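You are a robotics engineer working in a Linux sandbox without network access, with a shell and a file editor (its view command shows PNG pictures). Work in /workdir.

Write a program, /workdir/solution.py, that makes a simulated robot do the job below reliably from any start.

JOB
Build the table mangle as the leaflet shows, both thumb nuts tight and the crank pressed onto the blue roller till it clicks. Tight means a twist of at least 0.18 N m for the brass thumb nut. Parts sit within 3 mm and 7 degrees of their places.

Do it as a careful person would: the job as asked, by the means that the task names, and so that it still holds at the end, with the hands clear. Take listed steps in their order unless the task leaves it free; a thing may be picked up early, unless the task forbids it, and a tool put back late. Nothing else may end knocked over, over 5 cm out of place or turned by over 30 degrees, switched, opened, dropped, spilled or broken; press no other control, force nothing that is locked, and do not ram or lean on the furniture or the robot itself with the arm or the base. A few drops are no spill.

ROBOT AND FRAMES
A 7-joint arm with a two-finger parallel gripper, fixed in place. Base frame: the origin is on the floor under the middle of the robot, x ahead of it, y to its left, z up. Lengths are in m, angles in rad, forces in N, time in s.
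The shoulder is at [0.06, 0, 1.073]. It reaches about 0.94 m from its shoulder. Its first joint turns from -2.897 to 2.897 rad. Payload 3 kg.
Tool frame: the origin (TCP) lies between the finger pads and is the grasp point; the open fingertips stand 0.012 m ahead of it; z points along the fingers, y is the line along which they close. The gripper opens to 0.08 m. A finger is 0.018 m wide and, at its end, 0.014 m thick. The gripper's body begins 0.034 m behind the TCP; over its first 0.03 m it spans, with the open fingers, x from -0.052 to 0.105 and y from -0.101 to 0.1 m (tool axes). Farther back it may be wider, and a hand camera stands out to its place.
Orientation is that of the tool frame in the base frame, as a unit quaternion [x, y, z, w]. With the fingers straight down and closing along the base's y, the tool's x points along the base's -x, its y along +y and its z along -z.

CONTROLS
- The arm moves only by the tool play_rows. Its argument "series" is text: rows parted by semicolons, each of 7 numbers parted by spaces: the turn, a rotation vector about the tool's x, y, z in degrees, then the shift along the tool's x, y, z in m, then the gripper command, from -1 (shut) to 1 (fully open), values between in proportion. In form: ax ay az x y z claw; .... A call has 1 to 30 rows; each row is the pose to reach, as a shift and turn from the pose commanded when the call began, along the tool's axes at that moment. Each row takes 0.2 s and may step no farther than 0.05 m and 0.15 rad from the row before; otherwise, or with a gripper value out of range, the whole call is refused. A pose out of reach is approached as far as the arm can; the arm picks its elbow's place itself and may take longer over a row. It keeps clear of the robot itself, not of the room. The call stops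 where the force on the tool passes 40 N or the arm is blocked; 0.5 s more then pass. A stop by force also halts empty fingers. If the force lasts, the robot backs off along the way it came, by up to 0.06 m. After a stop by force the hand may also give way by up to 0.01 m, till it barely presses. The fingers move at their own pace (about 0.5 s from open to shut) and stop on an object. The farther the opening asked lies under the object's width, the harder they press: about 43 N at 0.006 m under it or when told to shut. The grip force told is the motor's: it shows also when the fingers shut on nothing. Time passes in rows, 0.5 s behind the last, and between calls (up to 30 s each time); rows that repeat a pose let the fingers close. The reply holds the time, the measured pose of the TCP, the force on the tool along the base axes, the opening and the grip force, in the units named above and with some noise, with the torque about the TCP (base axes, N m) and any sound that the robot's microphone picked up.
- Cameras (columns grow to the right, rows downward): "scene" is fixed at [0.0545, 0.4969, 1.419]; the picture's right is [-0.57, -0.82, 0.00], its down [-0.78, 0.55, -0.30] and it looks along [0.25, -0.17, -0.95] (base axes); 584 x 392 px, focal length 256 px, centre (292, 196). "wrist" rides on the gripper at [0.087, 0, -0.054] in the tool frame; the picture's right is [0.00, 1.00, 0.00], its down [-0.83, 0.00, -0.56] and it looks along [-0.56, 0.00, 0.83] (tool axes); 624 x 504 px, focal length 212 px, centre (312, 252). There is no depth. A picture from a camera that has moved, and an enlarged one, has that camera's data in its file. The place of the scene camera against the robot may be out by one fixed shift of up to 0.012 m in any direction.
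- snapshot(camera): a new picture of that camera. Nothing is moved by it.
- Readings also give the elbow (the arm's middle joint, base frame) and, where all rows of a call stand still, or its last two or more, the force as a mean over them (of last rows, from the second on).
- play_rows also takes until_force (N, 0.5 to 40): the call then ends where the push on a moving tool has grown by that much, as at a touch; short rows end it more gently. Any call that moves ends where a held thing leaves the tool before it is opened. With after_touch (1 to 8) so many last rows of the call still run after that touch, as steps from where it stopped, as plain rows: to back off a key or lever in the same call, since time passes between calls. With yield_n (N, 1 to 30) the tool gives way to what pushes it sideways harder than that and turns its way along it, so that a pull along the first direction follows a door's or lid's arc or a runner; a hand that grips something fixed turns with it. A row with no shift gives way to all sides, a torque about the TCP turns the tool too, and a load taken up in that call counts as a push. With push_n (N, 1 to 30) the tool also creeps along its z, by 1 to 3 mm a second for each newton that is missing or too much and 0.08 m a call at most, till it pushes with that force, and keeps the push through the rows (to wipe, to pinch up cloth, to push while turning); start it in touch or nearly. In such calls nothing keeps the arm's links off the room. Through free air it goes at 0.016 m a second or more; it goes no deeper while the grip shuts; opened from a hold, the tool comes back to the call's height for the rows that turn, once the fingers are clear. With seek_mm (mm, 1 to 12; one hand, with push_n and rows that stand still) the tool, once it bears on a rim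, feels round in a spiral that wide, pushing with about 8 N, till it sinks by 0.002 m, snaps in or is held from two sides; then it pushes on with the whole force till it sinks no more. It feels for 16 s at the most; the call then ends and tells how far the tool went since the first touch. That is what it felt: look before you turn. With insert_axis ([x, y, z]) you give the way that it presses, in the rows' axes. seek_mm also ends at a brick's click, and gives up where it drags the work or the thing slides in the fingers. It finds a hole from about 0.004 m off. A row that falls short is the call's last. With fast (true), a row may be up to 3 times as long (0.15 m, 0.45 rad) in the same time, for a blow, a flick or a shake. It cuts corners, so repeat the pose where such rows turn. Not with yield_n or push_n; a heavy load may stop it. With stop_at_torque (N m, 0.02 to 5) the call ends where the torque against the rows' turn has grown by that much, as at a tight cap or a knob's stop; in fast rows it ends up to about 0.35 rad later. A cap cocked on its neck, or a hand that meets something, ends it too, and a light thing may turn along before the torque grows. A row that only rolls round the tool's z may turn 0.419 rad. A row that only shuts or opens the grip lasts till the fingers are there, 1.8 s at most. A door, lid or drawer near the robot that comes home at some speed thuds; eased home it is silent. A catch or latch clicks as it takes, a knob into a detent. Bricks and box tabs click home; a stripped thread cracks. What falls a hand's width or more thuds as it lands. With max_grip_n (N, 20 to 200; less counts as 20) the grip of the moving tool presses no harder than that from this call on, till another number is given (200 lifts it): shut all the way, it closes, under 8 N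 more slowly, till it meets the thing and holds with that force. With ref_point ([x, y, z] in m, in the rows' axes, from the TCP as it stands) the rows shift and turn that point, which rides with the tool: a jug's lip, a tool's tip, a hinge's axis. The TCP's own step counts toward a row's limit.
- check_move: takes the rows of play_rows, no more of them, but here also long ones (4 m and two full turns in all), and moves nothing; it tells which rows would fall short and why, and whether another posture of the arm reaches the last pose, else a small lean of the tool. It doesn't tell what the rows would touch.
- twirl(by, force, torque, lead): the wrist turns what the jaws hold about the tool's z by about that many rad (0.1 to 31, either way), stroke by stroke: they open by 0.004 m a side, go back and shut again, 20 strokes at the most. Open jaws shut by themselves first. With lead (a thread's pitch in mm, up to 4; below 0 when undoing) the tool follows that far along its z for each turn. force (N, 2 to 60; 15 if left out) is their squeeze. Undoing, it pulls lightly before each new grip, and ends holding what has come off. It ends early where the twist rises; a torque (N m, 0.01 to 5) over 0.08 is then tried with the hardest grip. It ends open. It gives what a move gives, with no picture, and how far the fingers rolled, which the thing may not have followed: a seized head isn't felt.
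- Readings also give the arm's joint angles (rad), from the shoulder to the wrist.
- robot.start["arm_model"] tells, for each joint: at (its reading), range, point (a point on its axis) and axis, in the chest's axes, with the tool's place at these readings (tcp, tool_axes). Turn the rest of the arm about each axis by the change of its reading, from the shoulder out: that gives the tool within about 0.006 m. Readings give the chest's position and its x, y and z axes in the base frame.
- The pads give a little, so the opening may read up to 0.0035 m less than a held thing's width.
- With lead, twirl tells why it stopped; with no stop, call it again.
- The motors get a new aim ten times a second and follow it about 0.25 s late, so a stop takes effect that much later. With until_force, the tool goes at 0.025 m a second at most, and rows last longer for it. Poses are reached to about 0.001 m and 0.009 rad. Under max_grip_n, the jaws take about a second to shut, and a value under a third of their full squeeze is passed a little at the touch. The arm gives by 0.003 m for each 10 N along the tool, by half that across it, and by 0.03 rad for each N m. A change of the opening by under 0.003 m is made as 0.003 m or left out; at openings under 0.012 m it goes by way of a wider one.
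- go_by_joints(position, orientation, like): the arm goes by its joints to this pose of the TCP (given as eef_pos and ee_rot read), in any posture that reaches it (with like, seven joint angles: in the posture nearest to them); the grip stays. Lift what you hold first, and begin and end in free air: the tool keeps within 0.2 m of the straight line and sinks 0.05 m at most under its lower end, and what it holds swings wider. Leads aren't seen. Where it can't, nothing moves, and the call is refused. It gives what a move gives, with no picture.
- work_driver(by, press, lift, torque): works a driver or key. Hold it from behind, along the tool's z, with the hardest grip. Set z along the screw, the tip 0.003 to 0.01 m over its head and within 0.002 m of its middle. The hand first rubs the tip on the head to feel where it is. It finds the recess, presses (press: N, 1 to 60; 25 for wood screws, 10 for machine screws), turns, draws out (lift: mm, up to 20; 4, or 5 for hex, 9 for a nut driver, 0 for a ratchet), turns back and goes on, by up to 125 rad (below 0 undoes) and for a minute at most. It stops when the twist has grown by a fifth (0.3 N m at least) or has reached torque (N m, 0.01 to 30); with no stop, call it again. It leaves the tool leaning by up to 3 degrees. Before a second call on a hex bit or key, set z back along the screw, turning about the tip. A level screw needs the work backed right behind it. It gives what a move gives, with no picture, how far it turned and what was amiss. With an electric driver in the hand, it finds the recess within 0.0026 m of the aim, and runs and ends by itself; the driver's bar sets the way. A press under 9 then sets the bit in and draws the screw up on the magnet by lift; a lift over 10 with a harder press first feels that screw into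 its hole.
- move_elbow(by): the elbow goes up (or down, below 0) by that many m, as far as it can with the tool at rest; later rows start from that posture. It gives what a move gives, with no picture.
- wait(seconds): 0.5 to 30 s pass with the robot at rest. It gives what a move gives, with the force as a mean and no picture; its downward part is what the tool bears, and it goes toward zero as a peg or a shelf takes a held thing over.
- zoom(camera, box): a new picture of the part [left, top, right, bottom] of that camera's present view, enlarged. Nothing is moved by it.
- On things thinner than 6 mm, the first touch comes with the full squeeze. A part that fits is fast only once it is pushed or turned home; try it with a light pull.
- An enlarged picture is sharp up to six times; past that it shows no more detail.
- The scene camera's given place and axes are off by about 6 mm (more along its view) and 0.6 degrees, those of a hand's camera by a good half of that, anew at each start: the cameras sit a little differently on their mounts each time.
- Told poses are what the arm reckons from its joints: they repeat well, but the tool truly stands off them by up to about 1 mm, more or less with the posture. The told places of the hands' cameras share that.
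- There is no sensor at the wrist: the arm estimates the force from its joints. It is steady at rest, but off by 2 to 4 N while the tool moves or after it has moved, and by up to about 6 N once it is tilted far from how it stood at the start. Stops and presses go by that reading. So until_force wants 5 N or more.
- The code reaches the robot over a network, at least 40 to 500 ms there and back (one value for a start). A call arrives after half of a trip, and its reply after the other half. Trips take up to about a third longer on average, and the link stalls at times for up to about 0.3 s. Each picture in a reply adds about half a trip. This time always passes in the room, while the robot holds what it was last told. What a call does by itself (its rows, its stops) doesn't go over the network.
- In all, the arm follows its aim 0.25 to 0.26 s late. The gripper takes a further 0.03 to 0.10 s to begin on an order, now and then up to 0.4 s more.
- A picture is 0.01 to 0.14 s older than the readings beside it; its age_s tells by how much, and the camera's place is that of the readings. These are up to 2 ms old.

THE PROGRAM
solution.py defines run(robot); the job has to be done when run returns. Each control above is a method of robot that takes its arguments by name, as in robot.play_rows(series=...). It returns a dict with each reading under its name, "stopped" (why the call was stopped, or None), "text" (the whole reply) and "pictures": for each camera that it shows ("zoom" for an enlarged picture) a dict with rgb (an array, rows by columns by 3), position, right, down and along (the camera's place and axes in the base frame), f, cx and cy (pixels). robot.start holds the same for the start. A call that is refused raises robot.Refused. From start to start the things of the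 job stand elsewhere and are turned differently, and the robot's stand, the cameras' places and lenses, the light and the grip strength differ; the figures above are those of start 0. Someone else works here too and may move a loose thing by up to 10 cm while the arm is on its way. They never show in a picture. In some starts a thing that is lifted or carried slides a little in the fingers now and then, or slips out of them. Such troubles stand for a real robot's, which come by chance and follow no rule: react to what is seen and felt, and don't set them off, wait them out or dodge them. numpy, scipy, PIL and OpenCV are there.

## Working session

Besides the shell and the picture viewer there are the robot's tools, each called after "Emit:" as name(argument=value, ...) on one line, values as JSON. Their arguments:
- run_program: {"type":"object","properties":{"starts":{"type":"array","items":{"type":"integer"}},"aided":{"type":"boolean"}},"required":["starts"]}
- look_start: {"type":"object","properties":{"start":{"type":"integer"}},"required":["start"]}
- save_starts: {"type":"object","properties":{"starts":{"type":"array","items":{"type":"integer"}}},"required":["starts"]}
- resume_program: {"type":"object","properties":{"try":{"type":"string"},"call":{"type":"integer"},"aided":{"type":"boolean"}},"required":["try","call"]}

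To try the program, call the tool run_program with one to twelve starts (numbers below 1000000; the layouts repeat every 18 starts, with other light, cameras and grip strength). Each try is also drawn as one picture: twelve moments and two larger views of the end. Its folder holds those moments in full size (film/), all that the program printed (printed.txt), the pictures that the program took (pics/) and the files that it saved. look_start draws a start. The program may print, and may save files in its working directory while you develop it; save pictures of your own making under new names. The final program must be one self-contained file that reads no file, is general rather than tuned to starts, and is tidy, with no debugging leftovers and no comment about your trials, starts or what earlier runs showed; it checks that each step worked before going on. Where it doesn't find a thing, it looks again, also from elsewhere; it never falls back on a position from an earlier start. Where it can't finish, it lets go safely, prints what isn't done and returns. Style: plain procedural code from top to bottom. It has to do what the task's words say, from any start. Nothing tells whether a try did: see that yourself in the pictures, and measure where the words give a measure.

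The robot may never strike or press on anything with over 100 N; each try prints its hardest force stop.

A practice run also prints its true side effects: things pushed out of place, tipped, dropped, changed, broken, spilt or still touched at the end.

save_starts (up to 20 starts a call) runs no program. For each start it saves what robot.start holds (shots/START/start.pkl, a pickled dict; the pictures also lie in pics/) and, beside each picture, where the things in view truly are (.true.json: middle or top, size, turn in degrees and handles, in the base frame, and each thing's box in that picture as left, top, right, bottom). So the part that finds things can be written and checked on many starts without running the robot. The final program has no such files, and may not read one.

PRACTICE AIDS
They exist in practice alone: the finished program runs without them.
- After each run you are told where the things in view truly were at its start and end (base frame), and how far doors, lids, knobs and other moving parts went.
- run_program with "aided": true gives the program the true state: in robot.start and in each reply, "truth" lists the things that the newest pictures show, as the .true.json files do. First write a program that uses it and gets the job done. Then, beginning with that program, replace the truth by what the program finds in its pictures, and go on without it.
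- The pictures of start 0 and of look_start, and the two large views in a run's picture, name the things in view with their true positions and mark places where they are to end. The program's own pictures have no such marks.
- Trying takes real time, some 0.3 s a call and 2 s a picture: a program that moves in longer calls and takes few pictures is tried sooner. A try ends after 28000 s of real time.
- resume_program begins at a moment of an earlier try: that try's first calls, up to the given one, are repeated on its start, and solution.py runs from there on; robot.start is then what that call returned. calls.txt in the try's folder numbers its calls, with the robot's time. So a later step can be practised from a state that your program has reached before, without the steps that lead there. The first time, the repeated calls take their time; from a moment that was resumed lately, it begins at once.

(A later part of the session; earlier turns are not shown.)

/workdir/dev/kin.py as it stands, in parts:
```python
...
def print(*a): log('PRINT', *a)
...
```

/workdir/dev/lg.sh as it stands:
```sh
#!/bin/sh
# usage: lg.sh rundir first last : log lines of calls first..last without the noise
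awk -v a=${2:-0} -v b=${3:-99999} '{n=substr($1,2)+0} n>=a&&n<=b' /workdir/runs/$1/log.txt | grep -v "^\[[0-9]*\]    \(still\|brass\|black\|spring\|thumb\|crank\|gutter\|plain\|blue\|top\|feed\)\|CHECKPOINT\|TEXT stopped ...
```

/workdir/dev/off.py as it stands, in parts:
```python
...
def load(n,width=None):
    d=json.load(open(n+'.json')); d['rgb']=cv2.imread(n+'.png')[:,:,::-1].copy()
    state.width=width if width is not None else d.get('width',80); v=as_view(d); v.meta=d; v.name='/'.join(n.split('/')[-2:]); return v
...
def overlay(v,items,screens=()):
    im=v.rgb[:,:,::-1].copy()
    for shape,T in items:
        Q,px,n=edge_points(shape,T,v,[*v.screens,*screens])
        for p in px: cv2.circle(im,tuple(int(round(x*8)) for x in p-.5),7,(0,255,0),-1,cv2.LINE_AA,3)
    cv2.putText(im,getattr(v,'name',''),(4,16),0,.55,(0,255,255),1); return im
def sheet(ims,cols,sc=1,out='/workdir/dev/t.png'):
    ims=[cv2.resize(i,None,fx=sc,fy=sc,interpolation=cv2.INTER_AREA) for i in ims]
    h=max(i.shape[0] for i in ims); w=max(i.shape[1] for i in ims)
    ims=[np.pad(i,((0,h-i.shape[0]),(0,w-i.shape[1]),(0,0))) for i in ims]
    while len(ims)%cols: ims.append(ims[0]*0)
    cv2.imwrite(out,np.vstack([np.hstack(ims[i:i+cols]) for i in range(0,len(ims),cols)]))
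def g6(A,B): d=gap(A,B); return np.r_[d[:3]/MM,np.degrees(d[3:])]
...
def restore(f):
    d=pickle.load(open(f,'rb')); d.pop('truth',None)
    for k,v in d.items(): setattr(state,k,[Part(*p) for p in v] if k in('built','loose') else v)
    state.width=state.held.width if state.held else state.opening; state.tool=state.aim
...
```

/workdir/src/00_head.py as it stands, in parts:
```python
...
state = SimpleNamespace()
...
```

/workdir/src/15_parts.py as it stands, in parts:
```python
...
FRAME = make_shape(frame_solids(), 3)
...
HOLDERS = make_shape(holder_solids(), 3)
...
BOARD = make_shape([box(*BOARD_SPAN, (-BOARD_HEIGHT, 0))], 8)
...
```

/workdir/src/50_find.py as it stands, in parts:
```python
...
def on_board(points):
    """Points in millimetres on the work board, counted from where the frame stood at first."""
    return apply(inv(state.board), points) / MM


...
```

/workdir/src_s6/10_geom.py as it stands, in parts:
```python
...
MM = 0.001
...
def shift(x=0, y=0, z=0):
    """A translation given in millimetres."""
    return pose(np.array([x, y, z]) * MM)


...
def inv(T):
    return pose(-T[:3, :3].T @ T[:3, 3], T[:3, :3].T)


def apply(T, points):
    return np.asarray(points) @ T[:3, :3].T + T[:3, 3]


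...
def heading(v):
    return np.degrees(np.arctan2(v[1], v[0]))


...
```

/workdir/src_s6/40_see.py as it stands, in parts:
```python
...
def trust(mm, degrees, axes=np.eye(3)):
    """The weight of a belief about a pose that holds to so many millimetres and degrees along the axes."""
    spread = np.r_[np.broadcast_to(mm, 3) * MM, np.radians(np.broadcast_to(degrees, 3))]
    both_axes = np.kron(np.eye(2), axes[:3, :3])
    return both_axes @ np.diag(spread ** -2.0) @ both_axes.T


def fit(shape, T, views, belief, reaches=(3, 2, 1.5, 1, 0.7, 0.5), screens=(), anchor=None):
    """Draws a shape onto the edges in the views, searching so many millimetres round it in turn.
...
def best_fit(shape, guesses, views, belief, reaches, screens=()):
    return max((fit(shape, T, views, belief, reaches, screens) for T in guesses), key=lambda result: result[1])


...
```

```bash
cd /workdir; sed -n '/===== 1 /,$p' runs/033_start65/log.txt | grep -v "^\[[0-9]*\]    \(still\|brass\|black\|thumb\|spring\|crank\)" | cut -c1-220 | head -90
```

```text
[90] ===== 1 brass bearing
[94] match brass bearing 0.90 [-256. -161.    8.] lean 0 truth brass bearing T0 [0.  0.4 1.1]
[94] grip brass bearing [ 0 -3  7] [1. 0. 0.] tilt 10 31
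[96] hover fit 0.00 [-1.3  0.2 -0.1 -0.  -0.1  0.1]
[96] TROUBLE the brass bearing is no longer where it was
[96] CHECKPOINT cpu 141
[102] survey, large done; missing ['brass bearing']
[102] spot [-175. -171.    8.] len 34 area 876 [] ['brass bearing']
[106] match brass bearing 0.87 [-175. -170.    9.] lean 0 truth brass bearing T0 [-0.  -0.7  1.7]
[106] survey done; missing []
[110] match brass bearing 0.89 [-176. -170.    8.] lean 0 truth brass bearing T0 [ 0.2 -0.7  1.3]
[110] grip brass bearing [ 0 -3  7] [1. 0. 0.] tilt 10 37
[112] hover fit 0.86 [-0.2  0.5 -0.3  0.3  0.3  0.2]
[114] feel 30.0 left 0.1 F [-0.7  0.   2.4] None [ 0.6  0.3  0.1  0.2 -0.1 -0.1]
[115] gripped w 22.7 of 23.0 F [-1.  -0.4  2.2] [-0.3 -0.7 -0.1 -0.2 -0.1 -0.1]
[116] seat room 6.1
[119] in hand 0.92/0.92 w 22.7 [-0.4  0.1 -0.2 -0.1  0.1 -0.3] [-0.5  0.1 -0.1 -0.1  0.3 -0.3]
[120] frame here 0.91 [-0.4  0.3  0.8  0.  -0.  -0. ]
[125] feel 47.3 left 0.1 F [-0.6 -1.4  0.9] None [ 0.1 -0.   0.1 -0.  -0.   0.2]
[131] SITS brass bearing 0.88 [-0.1  0.3  0.4] 0.7 truth [ 0.2 -0.4 -0.9] T0 frame [-0.2  0.2 -0.7]
[131] CHECKPOINT cpu 150
[131] ===== 2 brass bearing
[135] match brass bearing 0.86 [ -33. -296.    4.] lean 26 truth brass bearing T23 [0.4 0.4 0.8]
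[135] grip brass bearing [0 0 7] [1. 0. 0.] tilt 10 37
[138] hover fit 0.87 [ 0.2 -0.2 -0.8 -0.4 -0.   0.7]
[140]    TEXT stops so far: 1, the hardest at 40 N | stopped in row 8: the force on the tool passed its limit at 40 N (the readings are from after the stop); the commanded pose is now the measured one
[140] feel 30.0 left 2.6 F [-0.4 -1.2  1.4] stopped in row 8: the force on the tool  [ 0.5  0.6  2.6  0.  -0.2  0.2]
[141]    TEXT stops so far: 1, the hardest at 40 N | stopped in row 1: the force on the tool changed by as much as was asked; the commanded pose now lies on the row's line, as far along as the tool got
[141] feel 2.6 left 2.6 F [-0.4 -1.1  0.9] stopped in row 1: the force on the tool  [ 0.5  0.7  2.6 -0.  -0.3  0.2]
[141] TROUBLE the fingers met something on their way in
[141] CHECKPOINT cpu 162
[142]    TEXT stops so far: 1, the hardest at 40 N
[143]    TEXT stops so far: 1, the hardest at 40 N
[144]    TEXT stops so far: 1, the hardest at 40 N
[146]    TEXT stops so far: 1, the hardest at 40 N
[147] match brass bearing 0.88 [ -33. -295.    4.] lean 26 truth brass bearing T23 [0.6 0.1 1.2]
[147] grip brass bearing [0 0 7] [1. 0. 0.] tilt 10 37
[148]    TEXT stops so far: 1, the hardest at 40 N
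[149]    TEXT stops so far: 1, the hardest at 40 N
[150] hover fit 0.87 [-0.1 -0.1 -1.  -0.5 -0.2  0.5]
[151]    TEXT stops so far: 1, the hardest at 40 N
[152]    TEXT stops so far: 2, the hardest at 40 N | stopped in row 8: the force on the tool passed its limit at 40 N (the readings are from after the stop); the commanded pose is now the measured one
[152] feel 30.0 left 3.2 F [ 1.2 -0.9  2.8] stopped in row 8: the force on the tool  [ 0.4  0.4  3.2  0.2 -0.2  0.1]
[153]    TEXT stops so far: 2, the hardest at 40 N | stopped in row 1: the force on the tool changed by as much as was asked; the commanded pose now lies on the row's line, as far along as the tool got
[153] feel 3.2 left 2.7 F [ 0.4 -1.1  0.9] stopped in row 1: the force on the tool  [ 0.4  0.3  2.7  0.1 -0.3  0.1]
[153] TROUBLE the fingers met something on their way in
[153] CHECKPOINT cpu 174
[154]    TEXT stops so far: 2, the hardest at 40 N
[155]    TEXT stops so far: 2, the hardest at 40 N
[156]    TEXT stops so far: 2, the hardest at 40 N
[158]    TEXT stops so far: 2, the hardest at 40 N
[159] match brass bearing 0.92 [ -33. -296.    4.] lean 23 truth brass bearing T23 [0.2 0.5 0.9]
[159] grip brass bearing [0 0 7] [1. 0. 0.] tilt 10 37
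[160]    TEXT stops so far: 2, the hardest at 40 N
[161]    TEXT stops so far: 2, the hardest at 40 N
[162] hover fit 0.92 [-0.   0.1 -0.6  0.9  0.4  0.2]
[163]    TEXT stops so far: 2, the hardest at 40 N
[164]    TEXT stops so far: 2, the hardest at 40 N | stopped in row 8: the force on the tool changed by as much as was asked; the commanded pose now lies on the row's line, as far along as the tool got
[164] feel 30.0 left 4.3 F [ 0.5 -1.5  1.5] stopped in row 8: the force on the tool  [ 0.6  0.4  4.3  0.1 -0.5 -0.1]
[165]    TEXT stops so far: 2, the hardest at 40 N | stopped in row 2: the force on the tool changed by as much as was asked; the commanded pose now lies on the row's line, as far along as the tool got
[165] feel 4.3 left 4.0 F [ 0.7 -0.3  0.8] stopped in row 2: the force on the tool  [ 0.8  0.4  4.   0.1 -0.5 -0. ]
[165] TROUBLE the fingers met something on their way in
[165] CHECKPOINT cpu 185
[166]    TEXT stops so far: 2, the hardest at 40 N
[167]    TEXT stops so far: 2, the hardest at 40 N
[168]    TEXT stops so far: 2, the hardest at 40 N
[170]    TEXT stops so far: 2, the hardest at 40 N
[171] match brass bearing 0.92 [ -33. -296.    4.] lean 22 truth brass bearing T23 [-0.1  0.9  0.5]
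[171] grip brass bearing [0 0 7] [1. 0. 0.] tilt 10 37
[172]    TEXT stops so far: 2, the hardest at 40 N
[173]    TEXT stops so far: 2, the hardest at 40 N
[174] hover fit 0.92 [ 0.2 -0.5 -0.2  0.2  0.5  0. ]
[175]    TEXT stops so far: 2, the hardest at 40 N
[176]    TEXT stops so far: 2, the hardest at 40 N | stopped in row 8: the force on the tool changed by as much as was asked; the commanded pose now lies on the row's line, as far along as the tool got
[176] feel 30.0 left 3.3 F [ 0.7 -0.7  2.4] stopped in row 8: the force on the tool  [ 0.3 -0.6  3.3  0.4 -0.3 -0. ]
[177]    TEXT stops so far: 2, the hardest at 40 N | stopped in row 1: the force on the tool changed by as much as was asked; the commanded pose now lies on the row's line, as far along as the tool got
[177] feel 3.3 left 3.2 F [ 0.7 -0.2  2.8] stopped in row 1: the force on the tool  [ 0.3 -0.6  3.2  0.4 -0.3 -0. ]
[177] TROUBLE the fingers met something on their way in
[177] CHECKPOINT cpu 196
[178]    TEXT stops so far: 2, the hardest at 40 N
[179]    TEXT stops so far: 2, the hardest at 40 N
[180]    TEXT stops so far: 2, the hardest at 40 N
[182]    TEXT stops so far: 2, the hardest at 40 N
[183] match brass bearing 0.90 [ -33. -296.    4.] lean 22 truth brass bearing T23 [-0.   0.7  0.8]
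[183] grip brass bearing [0 0 7] [1. 0. 0.] tilt 10 37
[184]    TEXT stops so far: 2, the hardest at 40 N
[185]    TEXT stops so far: 2, the hardest at 40 N
[186] hover fit 0.92 [ 0.2 -0.  -0.5 -0.   0.1 -0.1]
[187]    TEXT stops so far: 2, the hardest at 40 N
[188]    TEXT stops so far: 2, the hardest at 40 N | stopped in row 8: the force on the tool changed by as much as was asked; the commanded pose now lies on the row's line, as far along as the tool got
```

```bash
cd /workdir; cat dev/sh.py; python dev/tile.py 2>&1 | tail -3; cat dev/tile.py; sh dev/lg.sh 033_start68 0 330 | head -120
```

```text
import sys,glob,subprocess
# usage: sh.py rundir first last [cols scale]
d,a,b=sys.argv[1],int(sys.argv[2]),int(sys.argv[3])
fs=[f for f in sorted(glob.glob(d+'/s[0-9]*.jpg')) if a<=int(f.split('/')[-1][1:-4])<=b]
subprocess.run(['python','dev/tile.py','dev/t.png',*(sys.argv[4:6] or ['3','0.8']),'0',*fs])
    out,cols,sc,flip=sys.argv[1],int(sys.argv[2]),float(sys.argv[3]),int(sys.argv[4])
                     ~~~~~~~~^^^
IndexError: list index out of range
import sys,cv2,numpy as np
# usage: tile.py out cols scale flip files...
out,cols,sc,flip=sys.argv[1],int(sys.argv[2]),float(sys.argv[3]),int(sys.argv[4])
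ims=[]
for f in sys.argv[5:]:
    i=cv2.imread(f)
    if flip: i=i[::-1,::-1].copy()
    i=cv2.resize(i,None,fx=sc,fy=sc,interpolation=cv2.INTER_AREA if sc<1 else cv2.INTER_CUBIC)
    cv2.putText(i,f.split('/')[-1][:-4],(4,16),0,0.5,(0,255,255),1)
    ims.append(i)
h=max(i.shape[0] for i in ims);w=max(i.shape[1] for i in ims)
rows=(len(ims)+cols-1)//cols
M=np.zeros((rows*h,cols*w,3),np.uint8)
for k,i in enumerate(ims): M[k//cols*h:k//cols*h+i.shape[0],k%cols*w:k%cols*w+i.shape[1]]=i
cv2.imwrite(out,M)
[2] overview 57.198603787843254 0 0.8836194704585988
[12] calibrated [0.86 0.82 0.85 0.72 0.8 ] chi 31 [ 0.7  0.  -1.5  0.2  0.   0.4]
[12] calibrated [0.86 0.8  0.84 0.72 0.8 ] chi 29 [ 0.7  0.1 -1.5  0.2  0.1  0.4]
[12] leaflet 0.95 [101.2  94.6  -8.9   0.    0.   -4.9] [  7.88 138.31  -8.96]
[12] ===== 0 gutter
[18] FRAME MOVED 0.68 [-2.  -0.9  0.  -0.   0.  -1.4]
[18]    large gutter 0.98 [  -2. -183.    7.]
[18]    large top bar 0.95 [-267.   17.   13.]
[18]    large plain roller 0.86 [314.   8.  19.]
[18]    large blue roller 0.85 [325. -66.  17.]
[18]    large feed shelf 0.57 [-136. -255.   28.]
[18] survey, large done; missing ['brass bearing', 'brass bearing', 'black bearing', 'black bearing', 'spring', 'spring', 'thumb nut', 'thumb nut', 'crank']
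[18] spot [-282. -303.   -1.] len 401 area 1508 [] ['brass bearing', 'brass bearing', 'black bearing', 'black bearing', 'spring', 'spring', 'thumb nut', 'thumb nut', 'cra
[23] match None 0.50 [-282. -303.   -1.] None truth spring T0 [-20.3 -28.8 -12.7]
[23] spot [  74. -114.    8.] len 95 area 1139 [] ['black bearing', 'black bearing', 'spring', 'spring', 'crank']
[27] match crank 0.61 [  69. -113.   11.] lean 6 truth crank T89 [-1.7 -0.9  1.1]
[27] spot [  -0. -244.    8.] len 34 area 774 [] ['brass bearing', 'brass bearing', 'black bearing', 'black bearing', 'thumb nut', 'thumb nut', 'crank']
[31] match brass bearing 0.62 [  -2. -243.    8.] lean 0 truth brass bearing T0 [-1.3 -0.1  1.6]
[31] spot [-359.  -56.    8.] len 33 area 484 [] ['brass bearing', 'brass bearing', 'black bearing', 'black bearing', 'thumb nut', 'thumb nut', 'crank']
[35] match thumb nut 0.83 [-357.  -58.    8.] lean 0 truth thumb nut T0 [-1.2 -0.   0.5]
[35] spot [-174.  -55.    8.] len 31 area 187 [] ['black bearing', 'black bearing', 'spring', 'spring']
[39] match spring 0.80 [-171.  -61.   12.] lean 0 truth spring T0 [-1.1  0.1  0.2]
[39] spot [-420. -191.   -1.] len 37 area 171 [] ['brass bearing', 'brass bearing', 'thumb nut', 'crank']
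[43] match brass bearing 0.74 [-412. -192.    8.] lean 0 truth brass bearing T0 [-1.7 -0.3  0.8]
[43] spot [-393.  -71.    8.] len 27 area 144 [] ['brass bearing', 'black bearing', 'black bearing', 'thumb nut', 'crank']
[47] match thumb nut 0.77 [-402.  -73.    8.] lean 0 truth thumb nut T0 [-0.8 -0.4  0.5]
[47] spot [-36. -62.  20.] len 110 area 98 [] []
[47] spot [ 321. -191.    8.] len 29 area 93 [] ['black bearing', 'black bearing', 'spring', 'crank']
[52] match None 0.50 [ 321. -191.    8.] None truth blue roller T90 [-88.8 -86.6 -10.7]
[52] spot [ -21. -234.    8.] len 15 area 84 [] ['brass bearing', 'black bearing', 'black bearing', 'crank']
[56] match None 0.50 [ -21. -234.    8.] None truth brass bearing T0 [-8.4 19.9  1.3]
[56] spot [-367. -126.    8.] len 27 area 67 [] ['black bearing', 'black bearing', 'spring', 'crank']
[60] match None 0.50 [-367. -126.    8.] None truth thumb nut T0 [-12.3 -63.3   0.3]
[60] spot [-307. -127.    8.] len 27 area 66 [] ['black bearing', 'black bearing', 'spring', 'crank']
[64] match None 0.50 [-307. -127.    8.] None truth black bearing T0 [16.8 80.  -3.7]
[64] spot [-344. -127.    8.] len 27 area 63 [] ['black bearing', 'black bearing', 'spring', 'crank']
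[68] match None 0.50 [-344. -127.    8.] None truth thumb nut T0 [-39.6 -57.9   0.3]
[68] spot [-285. -127.    8.] len 27 area 44 [] ['black bearing', 'black bearing', 'spring', 'crank']
[72] match None 0.50 [-285. -127.    8.] None truth black bearing T0 [33.2 64.9 -3.7]
[72] spot [206.   2.   8.] len 30 area 43 [] ['black bearing', 'black bearing', 'spring', 'crank']
[76] match None 0.50 [206.   2.   8.] None truth plain roller T90 [-83.9  71.3 -10.7]
[76] survey done; missing ['black bearing', 'black bearing', 'spring']
[80] match gutter 0.92 [  -3. -183.    8.] lean 0 truth gutter T0 [-1.1  0.5 -0.1]
[80] grip gutter [-47.   0.  20.] [0. 1. 0.] tilt 8 69.4
[82] hover fit 0.96 [-0.2 -1.2 -0.1  0.1  0.1 -0.1]
[84] feel 30.0 left 0.4 F [ 0.2  1.2 -1.2] None [-0.2 -0.5  0.4 -0.2  0.2  0.1]
[85] gripped w 55.5 of 55.4 F [ 0.2  1.5 -1. ] [-0.6 -0.2  0.4  0.1  0.2  0.2]
[86] in hand 0.64/0.82 w 55.5 [ 0.6 -0.2 -0.4 -0.1  0.1  0.5] [ 1.4 -0.1 -0.9 -0.3 -0.4  0.4]
[87] seat room 4.3
[90] in hand 0.72/0.80 w 55.5 [-0.  -0.1 -0.   0.   0.  -0. ] [ 0.1 -0.4  0.4  0.4  0.4  0.2]
[91] frame here 0.48 [ 0.4 -0.9  2.2  0.  -0.   0.1]
[96] feel 75.0 left 0.8 F [ 0.7  1.  -0.9] None [-0.4 -0.8  0.   0.2  0.2  0.3]
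[97] frame here 0.51 [ 1.4 -1.2  0.9  0.1 -0.1  0.3]
[100] feel 27.1 left 4.4 F [-3.2  1.5  8.3] None [-0.9  0.1  4.4 -0.4 -0.1  0.2]
[100] feel 0.0 left 4.4 F [-3.2  1.5  8.3] None [-0.9  0.1  4.4 -0.4 -0.1  0.2]
[103] feel 9.4 left 4.6 F [-1.6 -0.5  9.2] None [-0.7 -0.1  4.6 -0.3 -0.   0. ]
[103] feel 0.0 left 4.6 F [-1.6 -0.5  9.2] None [-0.7 -0.1  4.6 -0.3 -0.   0. ]
[106] feel 9.6 left 0.7 F [ 1.7  5.9 -0.7] None [-0.4  0.1  0.7  0.3  0.2  0.4]
[106] WENT IN gutter 2 [-0.  1.  0.] tool x [-1.  -0.   0.1]
[112] FRAME MOVED 0.68 [-1.4  0.2  0.  -0.   0.  -0. ]
[112] SITS gutter 0.80 [ 1.2 -0.5  0.1] 1.5 truth [ 1.6 -0.5  0.8] T0 frame [-0.  -0.  -0.2]
[112] ===== 1 brass bearing
[116] match brass bearing 0.84 [  -2. -244.    8.] lean 0 truth brass bearing T0 [-1.5 -0.3  1.7]
[116] grip brass bearing [ 0 -3  7] [1. 0. 0.] tilt 10 37
[118] hover fit 0.91 [ 1.1 -0.1 -0.   0.3 -0.4 -0.3]
[120] feel 30.0 left -0.0 F [0.4 0.1 6. ] None [-1.2 -0.9 -0.  -0.1  0.  -0.2]
[121] gripped w 23.0 of 23.0 F [0.8 0.1 0.8] [-1.5 -0.  -0.  -0.1  0.1 -0.2]
[122] in hand 0.93/0.94 w 23.0 [-0.6 -0.   0.  -0.1 -0.  -0.3] [-0.8 -0.1  0.3 -0.   0.8 -0.3]
[123] seat room 4.2
[126] in hand 0.92/0.92 w 23.0 [-0.   0.  -0.   0.  -0.  -0.1] [-0.3  0.   0.2  0.1 -0.4 -0.2]
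[127] frame here 0.79 [ 0.3  0.7  0.3  0.  -0.2  0. ]
[132] feel 47.7 left 0.0 F [-2.7 -1.   0.9] None [-0.2 -0.7  0.   0.1  0.1  0.2]
[138] SITS brass bearing 0.71 [ 0.  -0.2  0.3] 0.5 truth [-0.2  0.3 -0.9] T0 frame [ 1.7 -0.8 -0.5]
[138] ===== 2 brass bearing
[142] match brass bearing 0.70 [-413. -192.    7.] lean 0 truth brass bearing T0 [-1.7  0.1  0.6]
[142] grip brass bearing [ 0 -3  7] [1. 0. 0.] tilt 10 37
[144] hover fit 0.92 [ 0.1 -0.2  1.   0.2  0.8  0.5]
[146] feel 30.0 left 1.0 F [1.  0.3 0. ] None [-0.5 -0.7  1.  -0.2 -0.1  0.1]
[147] gripped w 23.0 of 23.0 F [ 1.6  0.5 -0.6] [-0.9 -0.2  1.  -0.3  0.1  0.1]
[148] in hand 0.93/0.93 w 23.0 [-0.7  0.  -0.1  0.3  0.  -0.8] [-0.9 -0.1  0.1  0.9  0.7 -0.5]
[149] seat room 5.7
[152] in hand 0.89/0.90 w 23.0 [-0.  -0.  -0.  -0.   0.1  0. ] [ 0.6 -0.  -0.6 -0.1  0.7  0.3]
[153] frame here 0.48 [ 0.2 -1.3 -0.6 -0.1 -0.1 -0. ]
[158] feel 48.6 left -0.3 F [ 3.3 -3.8  0.7] None [ 0.5 -0.3 -0.3  0.1 -0.1 -0. ]
[164] SITS brass bearing 0.66 [-0.8  0.4  1.4] 1.1 truth [-0.1 -0.6 -0.9] T0 frame [ 0.9 -0.5 -0.4]
[164] ===== 3 plain roller
[168] match plain roller 0.85 [315.   9.  20.] lean 0 truth plain roller T90 [-0.   0.5  1.4]
[168] grip plain roller [31  0  0] [0. 1. 0.] tilt -8 52
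[169] elbow 0.019 [ 0.76  0.6  -0.34  1.7   0.24  0.88  1.37] [-1.  -0.7 -0.5 -0.1 -0.2 -0.1]
[171] hover fit 0.89 [-0.4  0.5  0.1  0.1  0.1  0.2]
[173] feel 30.0 left -0.4 F [1.3 0.5 1.1] None [-0.4 -0.8 -0.4  0.   0.1 -0.2]
[174] gripped w 37.6 of 38.0 F [0.2 2.6 1.8] [-0.4  0.2 -0.2  0.1 -0.1 -0.4]
[175] in hand 0.87/0.87 w 37.6 [-0.4  0.1  0.1 -0.   0.  -0.3] [-0.4  0.1  0.2  0.   0.1 -0.3]
[176] seat room 6.4
[180] in hand 0.27/0.83 w 37.6 [-0.   0.  -0.   0.   0.2  0. ] [ 0.1  0.   2.   0.   2.9 -0. ]
[180] seat room 3.9
[182] in hand 0.85/0.86 w 37.6 [ 0.  0. -0.  0. -0.  0.] [ 0.2  0.  -0.   0.   0.  -0. ]
[183] frame here 0.52 [ 0.7 -0.8  0.6 -0.1  0.   0. ]
[190] feel 106.0 left 1.6 F [-0.4  0.   1.4] None [-0.6  0.1  1.6  0.2 -0.   0.1]
[196] SITS plain roller 0.86 [-0.8 -0.3 -0.8] 0.4 truth [-0.5  0.2  0. ] T90 frame [ 1.3 -0.2  0.1]
[200] SITS plain roller 0.87 [-0.9 -0.4 -0.9] 0.3 truth [-0.5  0.2  0. ] T90 frame [ 1.4 -0.2 -0.1]
[200] ===== 4 blue roller
[204] match blue roller 0.82 [327. -68.  19.] lean 0 truth blue roller T90 [ 1.  -1.4  0.1]
[204] grip blue roller [0 0 0] [0. 1. 0.] tilt 16 52
[207] hover fit 0.82 [-0.5  1.3  0.5 -0.1 -0.1 -0.1]
[209] feel 30.0 left -0.4 F [0.8 0.7 0.4] None [-0.8 -0.6 -0.4 -0.  -0.   0.2]
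[210] gripped w 37.6 of 38.0 F [-0.3  3.9  1. ] [-0.8  0.2 -0.1 -0.  -0.   0.2]
[211] in hand 0.82/0.83 w 37.6 [-0.4 -0.1 -0.3 -0.1  0.1  0.2] [-0.4 -0.1 -0.7 -0.  -0.   0.2]
[212] seat room 12.0
[215] in hand 0.88/0.88 w 37.6 [-0. -0. -0.  0.  0.  0.] [-0.  -0.  -0.   0.   0.1  0. ]
[216] frame here 0.75 [ 0.7 -0.3 -0.8  0.1 -0.  -0. ]
[223] feel 69.3 left 2.6 F [ 0.4 -0.2 -2.6] STOP [ 0.6 -0.6  2.6 -0.2  0.1  0.1]
[224] feel 2.6 left 2.4 F [-1.2 -2.3  0.2] STOP [-0.3 -0.3  2.4 -0.1 -0.  -0. ]
[230] SITS blue roller 0.86 [ 0.   0.5 -1.3] 0.2 truth [-2.3 -0.  -0. ] T90 frame [0.4 0.  0.3]
[234] SITS blue roller 0.87 [ 0.3  0.5 -1.3] 0.2 truth [-2.3 -0.  -0. ] T90 frame [ 0.2 -0.1  0.2]
[234] ===== 5 black bearing
[238] SITS blue roller 0.86 [ 0.3  0.5 -1.3] 0.2 truth [-2.3 -0.  -0. ] T90 frame [ 0.2 -0.1  0.4]
[244] survey, large done; missing ['black bearing', 'black bearing', 'spring']
[244] spot [-285. -304.   -1.] len 341 area 1593 [] ['black bearing', 'black bearing', 'spring']
[248] match None 0.50 [-285. -304.   -1.] None truth spring T0 [-23.  -27.  -12.7]
```

View /workdir/runs/033_start65/s138.jpg

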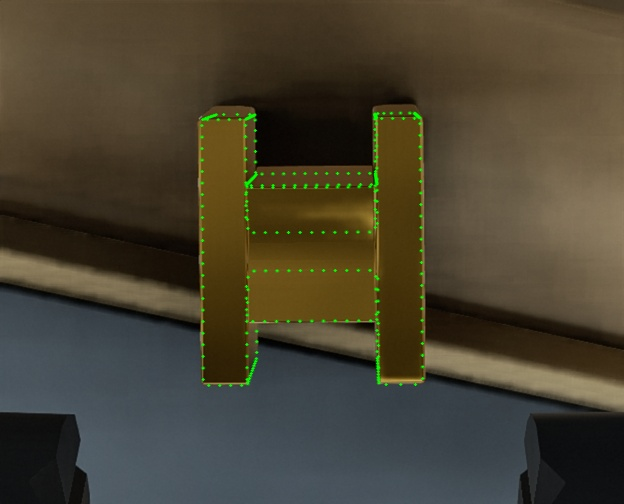

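```bash
cd /workdir; sed -n '30,80p' dev/off.py; ls runs/033_start68/wide* | head -20; cat > /tmp/o.py <<'E'
exec(open('/workdir/dev/off.py').read())
d='/workdir/runs/033_start68'
restore(d+'/cp018.pkl')
vs=[load(d+'/wide018_%d'%i) for i in range(3)]
sheet([overlay(v,[(FRAME,state.frame),(BOARD,state.board),(HOLDERS,state.board)]) for v in vs],2,1.25)
E
python /tmp/o.py
```

```text
    out=[]
    for t in json.load(open(d+'/truth.json')):
        n=NAME.get(t['name'],t['name'])
        if n in SHAPES: out.append((n,np.array(t['centre']),t))
    return out
def mosaic(d,i):
    a,b=load(f'{d}/survey{i}0'),load(f'{d}/survey{i}1'); f=a.f*.75
    def span(v): return (np.array([[0,0],[624,504]])-v.centre)/v.f
    lo=np.minimum(span(a)[0],span(b)[0]); hi=np.maximum(span(a)[1],span(b)[1]); lo[0]=max(span(a)[0,0],span(b)[0,0]); hi[0]=min(span(a)[1,0],span(b)[1,0])
    size=((hi-lo)*f).astype(int); g=np.stack(np.meshgrid(np.arange(size[0]),np.arange(size[1])),-1)+.5; flat=g/f+lo
    im=sample(a.rgb,flat*a.f+a.centre); pb=flat*b.f+b.centre; m=inside(b,pb,0)&~inside(a,flat*a.f+a.centre,0); im[m]=sample(b.rgb,pb)[m]
    state.width=80; v=as_view(dict(a.meta,rgb=im,f=f,cx=-lo[0]*f,cy=-lo[1]*f)); v.name=f'{d[-2:]}/{i}'; return v
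def log(*a): print(*a)
def restore(f):
    d=pickle.load(open(f,'rb')); d.pop('truth',None)
    for k,v in d.items(): setattr(state,k,[Part(*p) for p in v] if k in('built','loose') else v)
    state.width=state.held.width if state.held else state.opening; state.tool=state.aim
def paths(f):
    for l in open(f):
        q0,aim,ser,q1=json.loads(l); aim=np.array(aim)
        rows=[np.array(r.split(),float) for r in ser.split(';')]
        yield np.array(q0),[aim@pose(r[3:6],Rotation.from_rotvec(np.radians(r[:3])).as_matrix()) for r in rows],np.array(q1)
def seen_log(*a): pass
def show(*a): pass
def keep_views(*a): pass
def built_log(*a): pass
def checkpoint(*a): pass
runs/033_start68/wide018_0.json
runs/033_start68/wide018_0.png
runs/033_start68/wide018_1.json
runs/033_start68/wide018_1.png
runs/033_start68/wide018_2.json
runs/033_start68/wide018_2.png
runs/033_start68/wide244_0.json
runs/033_start68/wide244_0.png
runs/033_start68/wide244_1.json
runs/033_start68/wide244_1.png
runs/033_start68/wide244_2.json
runs/033_start68/wide244_2.png
runs/033_start68/wide293_0.json
runs/033_start68/wide293_0.png
runs/033_start68/wide293_1.json
runs/033_start68/wide293_1.png
runs/033_start68/wide293_2.json
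runs/033_start68/wide293_2.png
runs/033_start68/wide399_0.json
runs/033_start68/wide399_0.png
```

View /workdir/dev/t.png

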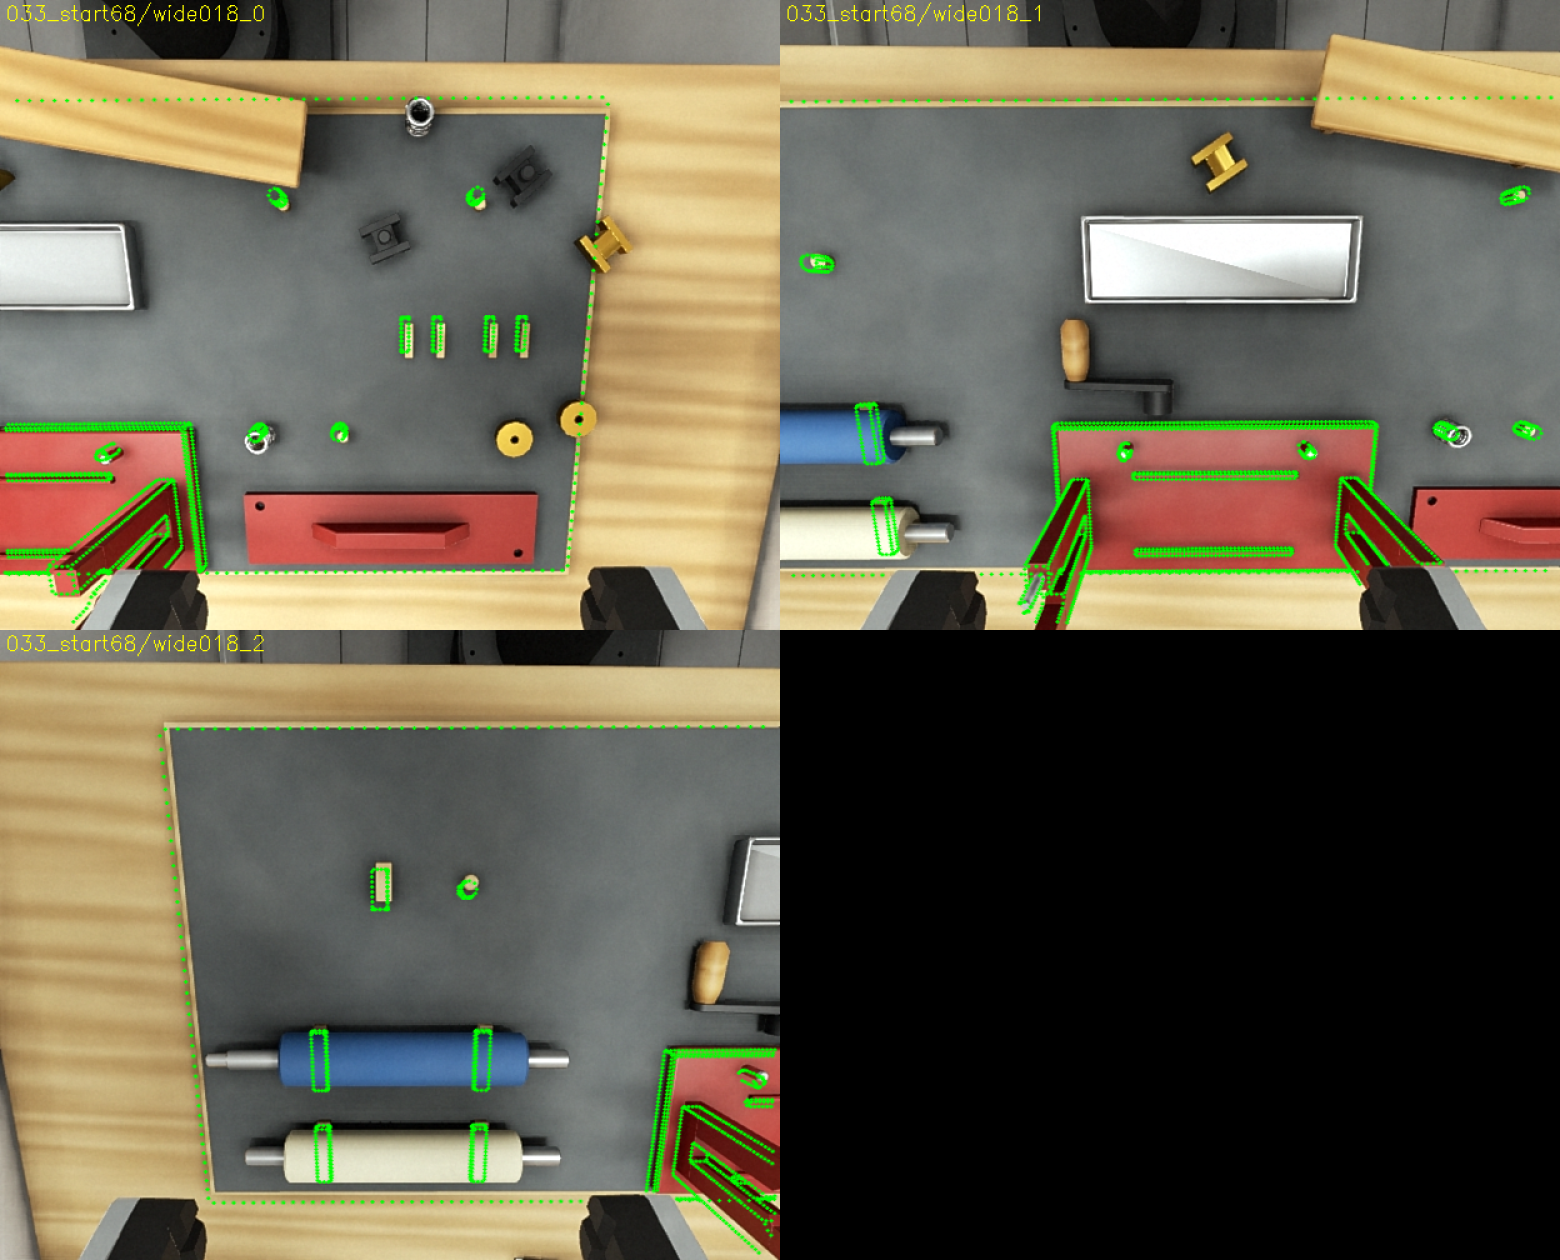

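```bash
cd /workdir; ls runs/033_start68/pics | head -20; cat dev/o_cal.py; cat > /tmp/o.py <<'E'
exec(open('/workdir/dev/off.py').read())
for s in 58,61,65,68:
    d='/workdir/runs/033_start%d'%s
    f=sorted(glob.glob(d+'/cp*.pkl')); c=pickle.load(open(f[1],'rb'))
    F=[t for t in c['truth'] if 'frame' in t['n']][0]; B=[t for t in c['truth'] if 'board' in t['n']]
    print(s, heading(c['board'][:,0]), heading(c['frame'][:,0]), F['yaw'], F['centre'], apply(c['board'],np.array([0,-9,79])*MM)*1000, [(b['yaw'],b['size']) for b in B])
E
python /tmp/o.py; grep -h "calibrated\|FRAME MOVED" runs/033_*/log.txt | head -40
```

```text
000_scene.json
000_scene.png
000_wrist.json
000_wrist.png
002_zoom.json
002_zoom.png
005_zoom.json
005_zoom.png
007_zoom.json
007_zoom.png
009_zoom.json
009_zoom.png
012_zoom.json
012_zoom.png
014_zoom.json
014_zoom.png
017_zoom.json
017_zoom.png
019_zoom.json
019_zoom.png
exec(open('/workdir/dev/off.py').read())
for d in sorted(glob.glob('data/*')):
    state.mount=np.eye(4); F=true_frame(d); t=time.time(); v=load(d+'/over')
    G=search(ROUGH_FRAME,frame_guesses(v),v,4,50,6)
    T,sh,H=best_fit(FRAME,G,[v],trust(30,[.3,.3,8]),(14,12,10,8,6,6)); print(d,'spot %.2f'%sh,g6(T,F),'%.1fs'%(time.time()-t))
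    fv=[load(d+f'/cal{i}') for i in range(3)]; pv=[load(d+f'/fing{i}') for i in (70,30)]
    G=search(ROUGH_FRAME,[raised(T,z)@shift(0,-9,0)@turn(Z,a+b)@shift(0,9,0) for z in range(-36,37,9) for a in (0,180) for b in range(-6,7,2)],fv[0],2,30,4)
    T,sh,H=best_fit(FRAME,G,fv[:1],trust(20,[1,1,5]),(6,4,3,2,1.5))
    state.frame=T; sh2=calibrate(fv,pv)
    print('   %.2f'%sh,np.array(sh2),'M',g6(state.mount,np.eye(4)),'F',g6(state.frame,F),'chi %.1f'%(state.misses**2).sum(),'%.1fs'%(time.time()-t))
    np.save(f'dev/cal/{d[5:]}.npy',[state.mount,state.frame])
58 -45.08491841644744 -45.08491841644744 -45.0 [0.342, 0.525, 0.808] [342.74 525.05 806.75] [(-45.0, [0.88, 0.34, 0.025])]
61 -90.97025167324509 -90.97025167324509 -91.0 [0.663, -0.001, 0.808] [663.6   -1.09 808.  ] [(-91.0, [0.88, 0.34, 0.025])]
65 -135.3137981936937 -135.3137981936937 -135.0 [0.412, -0.459, 0.808] [ 411.47 -458.54  808.1 ] [(-135.0, [0.88, 0.34, 0.025])]
68 -43.68864962092738 -43.68864962092738 -44.0 [0.373, 0.483, 0.808] [373.7  483.13 808.29] [(-44.0, [0.88, 0.34, 0.025])]
[12] calibrated [0.86 0.8  0.8  0.71 0.78] chi 24 [-2.  -1.1 -8.6  0.3 -0.1  0.2]
[12] calibrated [0.87 0.8  0.8  0.71 0.78] chi 24 [-2.  -1.1 -8.6  0.3 -0.1  0.2]
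[471] FRAME MOVED 0.60 [-1.2  1.8 -0.  -0.  -0.   0.7]
[807] FRAME MOVED 0.73 [-1.9  0.2 -0.  -0.  -0.   0. ]
[12] calibrated [0.86 0.81 0.82 0.72 0.8 ] chi 24 [-1.5  1.1 -1.9  0.  -0.3  0.1]
[12] calibrated [0.86 0.81 0.82 0.72 0.8 ] chi 23 [-1.6  1.1 -1.9  0.  -0.3  0.1]
[12] calibrated [0.89 0.79 0.82 0.71 0.8 ] chi 18 [ 3.7 -1.8 -3.8  0.  -0.3 -0.1]
[12] calibrated [0.89 0.79 0.83 0.7  0.8 ] chi 17 [ 3.7 -1.8 -3.8  0.  -0.3 -0.1]
[12] calibrated [0.86 0.82 0.85 0.72 0.8 ] chi 31 [ 0.7  0.  -1.5  0.2  0.   0.4]
[12] calibrated [0.86 0.8  0.84 0.72 0.8 ] chi 29 [ 0.7  0.1 -1.5  0.2  0.1  0.4]
[18] FRAME MOVED 0.68 [-2.  -0.9  0.  -0.   0.  -1.4]
[112] FRAME MOVED 0.68 [-1.4  0.2  0.  -0.   0.  -0. ]
[435] FRAME MOVED 0.65 [ 1.1  0.9 -0.  -0.   0.   0.3]
[464] FRAME MOVED 0.60 [-1.1  1.9 -0.  -0.   0.  -0.5]
[494] FRAME MOVED 0.75 [ 0.2  0.6 -0.  -0.   0.   0.3]
[581] FRAME MOVED 0.64 [-1.5  1.4 -0.  -0.   0.  -0.6]
[646] FRAME MOVED 0.74 [-0.2  2.1 -0.  -0.   0.   0.2]
[662] FRAME MOVED 0.61 [-1.5  0.1  0.  -0.   0.  -0.5]
```

```bash
cd /workdir; head -20 runs/033_start68/calls.txt | cut -c1-150; cat runs/033_start68/pics/005_zoom.json; sed -n 1,14p runs/033_start68/replies.txt | cut -c1-420
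```

```text
1 2.5 s play_rows
2 2.7 s zoom
3 6.2 s play_rows
4 6.4 s zoom
5 9.6 s play_rows
6 9.7 s zoom
7 10.9 s play_rows
8 11.1 s zoom
9 15.7 s play_rows
10 15.9 s zoom
11 17.3 s play_rows
12 17.5 s zoom
13 28.4 s play_rows
14 28.6 s zoom
15 31.2 s play_rows
16 31.4 s zoom
17 34.0 s play_rows
18 34.2 s zoom
19 69.4 s play_rows
20 70.5 s play_rows
{"position": [0.3096, 0.4188, 1.0693], "right": [-0.7242, 0.6895, 0.0002], "down": [0.5713, 0.5998, 0.5602], "along": [0.3861, 0.4058, -0.8284], "f": 508.3, "cx": 320.4, "cy": 386.4, "age_s": 0.046}1 play_rows {} t: 2.5 | eef_pos: [0.2982, 0.37, 1.1238] | ee_rot: [-0.477, 0.875, -0.04, -0.079] | ft_force: [0.4, 1.4, 0.6] | ft_torque: [0.06, 0.3, -0.12] | grip_width: 0.08 | finger_force: 0.0 | joint angles: [0.929, -0.253, 0.063, 2.18, 0.019, 1.391, -0.016] | elbow: [0.0558, 0.0041, 1.3999] | joints allow a turn about the tool's z of: [2.094, -3.665] | chest position: [0.0001, 0.0001, 1.0731] | chest axes: [[1.0
2 zoom {'camera': 'wrist', 'box': [16, 3, 608, 481]} 
3 play_rows {} t: 6.2 | eef_pos: [0.3695, 0.4818, 1.0149] | ee_rot: [-0.394, 0.919, 0.0, -0.001] | ft_force: [0.0, 0.8, 0.1] | ft_torque: [-0.03, 0.02, -0.1] | grip_width: 0.08 | finger_force: 0.1 | joint angles: [0.913, 0.133, 0.091, 2.051, -0.014, 0.962, 0.199] | elbow: [0.1299, 0.1019, 1.3751] | joints allow a turn about the tool's z of: [1.92, -3.84] | chest position: [0.0001, 0.0001, 1.0731] | chest axes: [[1.0,
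4 zoom {'camera': 'wrist', 'box': [179, 91, 438, 301]} 
5 play_rows {} t: 9.6 | eef_pos: [0.371, 0.4792, 1.0195] | ee_rot: [0.204, 0.979, -0.001, -0.001] | ft_force: [0.2, -0.1, 0.0] | ft_torque: [0.16, 0.2, -0.1] | grip_width: 0.08 | finger_force: 0.0 | joint angles: [0.955, 0.124, 0.042, 2.051, -0.005, 0.97, 1.408] | elbow: [0.1271, 0.1, 1.376] | joints allow a turn about the tool's z of: [0.698, -5.061] | chest position: [0.0001, 0.0001, 1.0731] | chest axes: [[1.0, 0.
6 zoom {'camera': 'wrist', 'box': [191, 59, 483, 296]} 
7 play_rows {} t: 10.9 | eef_pos: [0.3709, 0.4793, 1.0193] | ee_rot: [0.202, 0.979, -0.002, -0.001] | ft_force: [0.3, -0.1, -0.1] | mean force: [0.32, -0.15, -0.02] | ft_torque: [0.16, 0.19, -0.1] | grip_width: 0.0699 | finger_force: 0.1 | joint angles: [0.955, 0.124, 0.042, 2.051, -0.005, 0.97, 1.407] | elbow: [0.1271, 0.1011, 1.3759] | joints allow a turn about the tool's z of: [0.698, -5.061] | chest position: [0.
8 zoom {'camera': 'wrist', 'box': [179, 235, 445, 450]} 
9 play_rows {} t: 15.7 | eef_pos: [0.3711, 0.4792, 1.0189] | ee_rot: [0.852, -0.523, -0.001, 0.0] | ft_force: [0.4, 1.2, -0.5] | ft_torque: [-0.22, 0.18, -0.05] | grip_width: 0.08 | finger_force: 0.1 | joint angles: [0.785, 0.126, 0.215, 2.053, -0.03, 0.967, -1.025] | elbow: [0.1319, 0.0969, 1.3759] | joints allow a turn about the tool's z of: [3.142, -2.618] | chest position: [0.0001, 0.0001, 1.0731] | chest axes: [
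10 zoom {'camera': 'wrist', 'box': [136, 57, 441, 303]} 
11 play_rows {} t: 17.3 | eef_pos: [0.3711, 0.4792, 1.019] | ee_rot: [0.852, -0.524, -0.001, 0.0] | ft_force: [0.3, 1.1, -0.5] | mean force: [0.38, 1.08, -0.44] | ft_torque: [-0.21, 0.17, -0.05] | grip_width: 0.0304 | finger_force: 0.0 | joint angles: [0.785, 0.126, 0.215, 2.053, -0.03, 0.967, -1.023] | elbow: [0.1319, 0.0969, 1.3759] | joints allow a turn about the tool's z of: [3.142, -2.618] | chest position: [0.0
12 zoom {'camera': 'wrist', 'box': [230, 276, 394, 409]} 
13 play_rows {} t: 28.4 | eef_pos: [0.1172, 0.606, 1.0097] | ee_rot: [-0.388, 0.906, -0.067, -0.158] | ft_force: [-0.1, -0.3, 1.1] | ft_torque: [0.08, -0.01, -0.13] | grip_width: 0.08 | finger_force: 0.0 | joint angles: [1.218, 0.415, 0.232, 1.637, 0.112, 1.379, 0.6] | elbow: [0.111, 0.195, 1.33] | joints allow a turn about the tool's z of: [1.571, -4.887] | chest position: [0.0001, 0.0001, 1.0731] | chest axes: [[1.
14 zoom {'camera': 'wrist', 'box': [144, 74, 475, 341]} 
```

```bash
cd /workdir; cat > /tmp/o.py <<'E'
exec(open('/workdir/dev/off.py').read())
for s in 68,58,61,65:
    d='/workdir/runs/033_start%d'%s
    restore(d+'/cp012.pkl')
    P=sorted(glob.glob(d+'/pics/*_zoom.json'))[:9]; P=[p[:-5] for p in P]
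    print(s, g6(state.mount,np.eye(4)))
    for k,p in enumerate(P):
        w={3:69.9,5:30.4}.get(k,80); v=load(p,w)
        if k in (3,5):
            v.screens=[]
            T,sh,H=fit(v.pads,v.tool,[v],trust(3,.5),(1,.7,.5,.3)); print('  pads %.2f'%sh,g6(inv(v.tool)@T,np.eye(4)), np.sqrt(np.diag(np.linalg.inv(H+trust(50,20))))*np.r_[1e3,1e3,1e3,57,57,57])
        else:
            T,sh,H=best_fit(FRAME,[state.frame@shift(0,y) for y in (-5,0,5)],[v],trust(10,2),(8,6,4,3,2,1.5,1)); print('  frame %.2f'%sh,g6(inv(state.frame)@T,np.eye(4)),on_board(v.tool[:3,3]).round())
            if k>5:
                T,sh,H=best_fit(HOLDERS,[state.frame@shift(0,y) for y in (-5,0,5)],[v],trust((10,10,.1),(.01,.01,.01)),(8,6,4,3,2,1.5,1)); print('     holders %.2f'%sh,g6(inv(state.frame)@T,np.eye(4)))
E
python /tmp/o.py
```

```text
68 [ 0.65  0.05 -1.52  0.17  0.06  0.4 ]
  frame 0.88 [-2.53 -0.08 -2.88 -0.16  0.24 -0.1 ] [  24. -143.  394.]
  frame 0.85 [-0.52 -0.24  0.3   0.13  0.01 -0.05] [ -2. -13. 286.]
  frame 0.83 [-0.74  2.03  0.82  0.79  0.07 -0.18] [  1. -14. 290.]
  pads 0.72 [-0.04 -0.05  0.01 -0.21 -0.01 -0.24] [0.08 0.09 0.06 0.22 0.3  0.28]
  frame 0.85 [ 0.94 -0.14  0.21  0.35 -0.21  0.02] [  1. -14. 290.]
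  pads 0.80 [-0.05 -0.03  0.02 -0.27  0.02 -0.23] [0.04 0.08 0.06 0.2  0.14 0.15]
  frame 0.87 [-1.41  3.19 -2.01  0.11  0.18 -0.29] [-270.  -98.  281.]
     holders 0.74 [-2.84  4.55  0.    0.    0.   -0.  ]
  frame 0.89 [-1.59 -0.38 -0.8   0.08  0.31 -0.04] [ 30. -98. 280.]
     holders 0.43 [-2.35 -0.12  0.01  0.    0.   -0.  ]
  frame 0.85 [-2.81 -3.41 -1.45 -0.19  0.23 -0.15] [320. -98. 280.]
     holders 0.39 [-1.99 -2.47  0.    0.   -0.   -0.  ]
58 [-2.   -1.09 -8.6   0.33 -0.06  0.2 ]
  frame 0.87 [-0.7  -0.43 -1.23 -0.41 -0.14 -0.12] [  44. -159.  395.]
  frame 0.87 [-0.05 -0.26 -0.07 -0.08  0.01  0.03] [ -6. -10. 282.]
  frame 0.82 [-0.01  0.31 -0.02  0.21  0.06 -0.08] [ -2.  -8. 283.]
  pads 0.71 [ 0.14  0.02 -0.1  -0.04 -0.12 -0.12] [0.08 0.09 0.07 0.25 0.35 0.29]
  frame 0.81 [ 0.01  0.21  0.25  0.28 -0.   -0.01] [ -3.  -8. 283.]
  pads 0.78 [ 0.21 -0.02 -0.14 -0.01  0.02 -0.06] [0.05 0.09 0.07 0.24 0.16 0.17]
  frame 0.82 [ 0.58  0.16 -2.78 -0.51  0.08  0.17] [-271.  -97.  279.]
     holders 0.76 [-0.6   0.25 -0.    0.   -0.    0.  ]
  frame 0.86 [ 0.08 -0.92 -1.02 -0.33  0.16  0.12] [ 30. -98. 279.]
     holders 0.47 [-0.07 -0.42 -0.   -0.    0.   -0.  ]
  frame 0.79 [-0.82 -1.47 -0.87 -0.57 -0.1   0.08] [320. -98. 280.]
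     holders 0.40 [-1.1  -1.39 -0.    0.    0.   -0.  ]
61 [-1.55  1.12 -1.87  0.03 -0.29  0.1 ]
  frame 0.84 [ 0.08 -0.16 -2.34 -0.47  0.03 -0.09] [  -3. -172.  394.]
  frame 0.86 [ 0.08 -0.43 -0.1  -0.03 -0.04 -0.01] [ -3. -14. 282.]
  frame 0.82 [-0.5   0.33  0.05  0.34  0.01 -0.08] [ -3. -15. 288.]
  pads 0.71 [-0.03 -0.03 -0.01 -0.1  -0.07 -0.19] [0.08 0.08 0.07 0.33 0.22 0.28]
  frame 0.84 [ 0.42  0.29  0.23  0.27 -0.    0.1 ] [ -3. -15. 288.]
  pads 0.79 [-0.88  0.02  0.58 -0.03 -0.06 -0.08] [0.04 0.08 0.06 0.21 0.13 0.15]
  frame 0.76 [ 0.38 -1.94 -1.32 -0.38  0.09 -0.5 ] [-270.  -97.  280.]
     holders 0.74 [-0.22 -0.5  -0.    0.    0.    0.  ]
  frame 0.80 [-0.4  -0.5  -0.63 -0.26  0.17  0.03] [ 30. -97. 281.]
     holders 0.44 [-0.88 -0.02 -0.    0.    0.   -0.  ]
  frame 0.83 [-0.93 -0.27 -1.49 -0.51 -0.12  0.11] [321. -97. 280.]
     holders 0.42 [-0.7  -0.27 -0.    0.    0.   -0.  ]
65 [ 3.69 -1.84 -3.84  0.01 -0.25 -0.11]
  frame 0.87 [ 0.66 -0.27 -2.32 -0.31 -0.06  0.07] [  -6. -147.  394.]
  frame 0.88 [ 0.32 -0.32 -0.18 -0.08 -0.1   0.01] [  3. -12. 285.]
  frame 0.80 [-0.31  0.31  0.47  0.29 -0.06 -0.07] [  2. -11. 288.]
  pads 0.70 [ 0.14  0.01 -0.11 -0.02 -0.09 -0.09] [0.08 0.09 0.07 0.32 0.22 0.28]
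  frame 0.81 [ 0.33  0.47  0.24  0.15 -0.08  0.19] [  2. -12. 288.]
  pads 0.80 [-0.09 -0.01  0.06 -0.   -0.1  -0.05] [0.08 0.04 0.06 0.14 0.21 0.15]
  frame 0.82 [ 1.17  0.54 -2.63 -0.4   0.16  0.25] [-270.  -97.  280.]
     holders 0.65 [-0.21 -0.14 -0.    0.   -0.    0.  ]
  frame 0.89 [-0.   -0.54 -0.3  -0.24 -0.   -0.02] [ 30. -97. 280.]
     holders 0.42 [-0.05 -0.36  0.01 -0.   -0.    0.  ]
  frame 0.80 [-1.7   1.21 -2.89 -0.43 -0.1  -0.28] [320. -97. 280.]
     holders 0.40 [-0.58 -0.14 -0.    0.   -0.   -0.  ]
```

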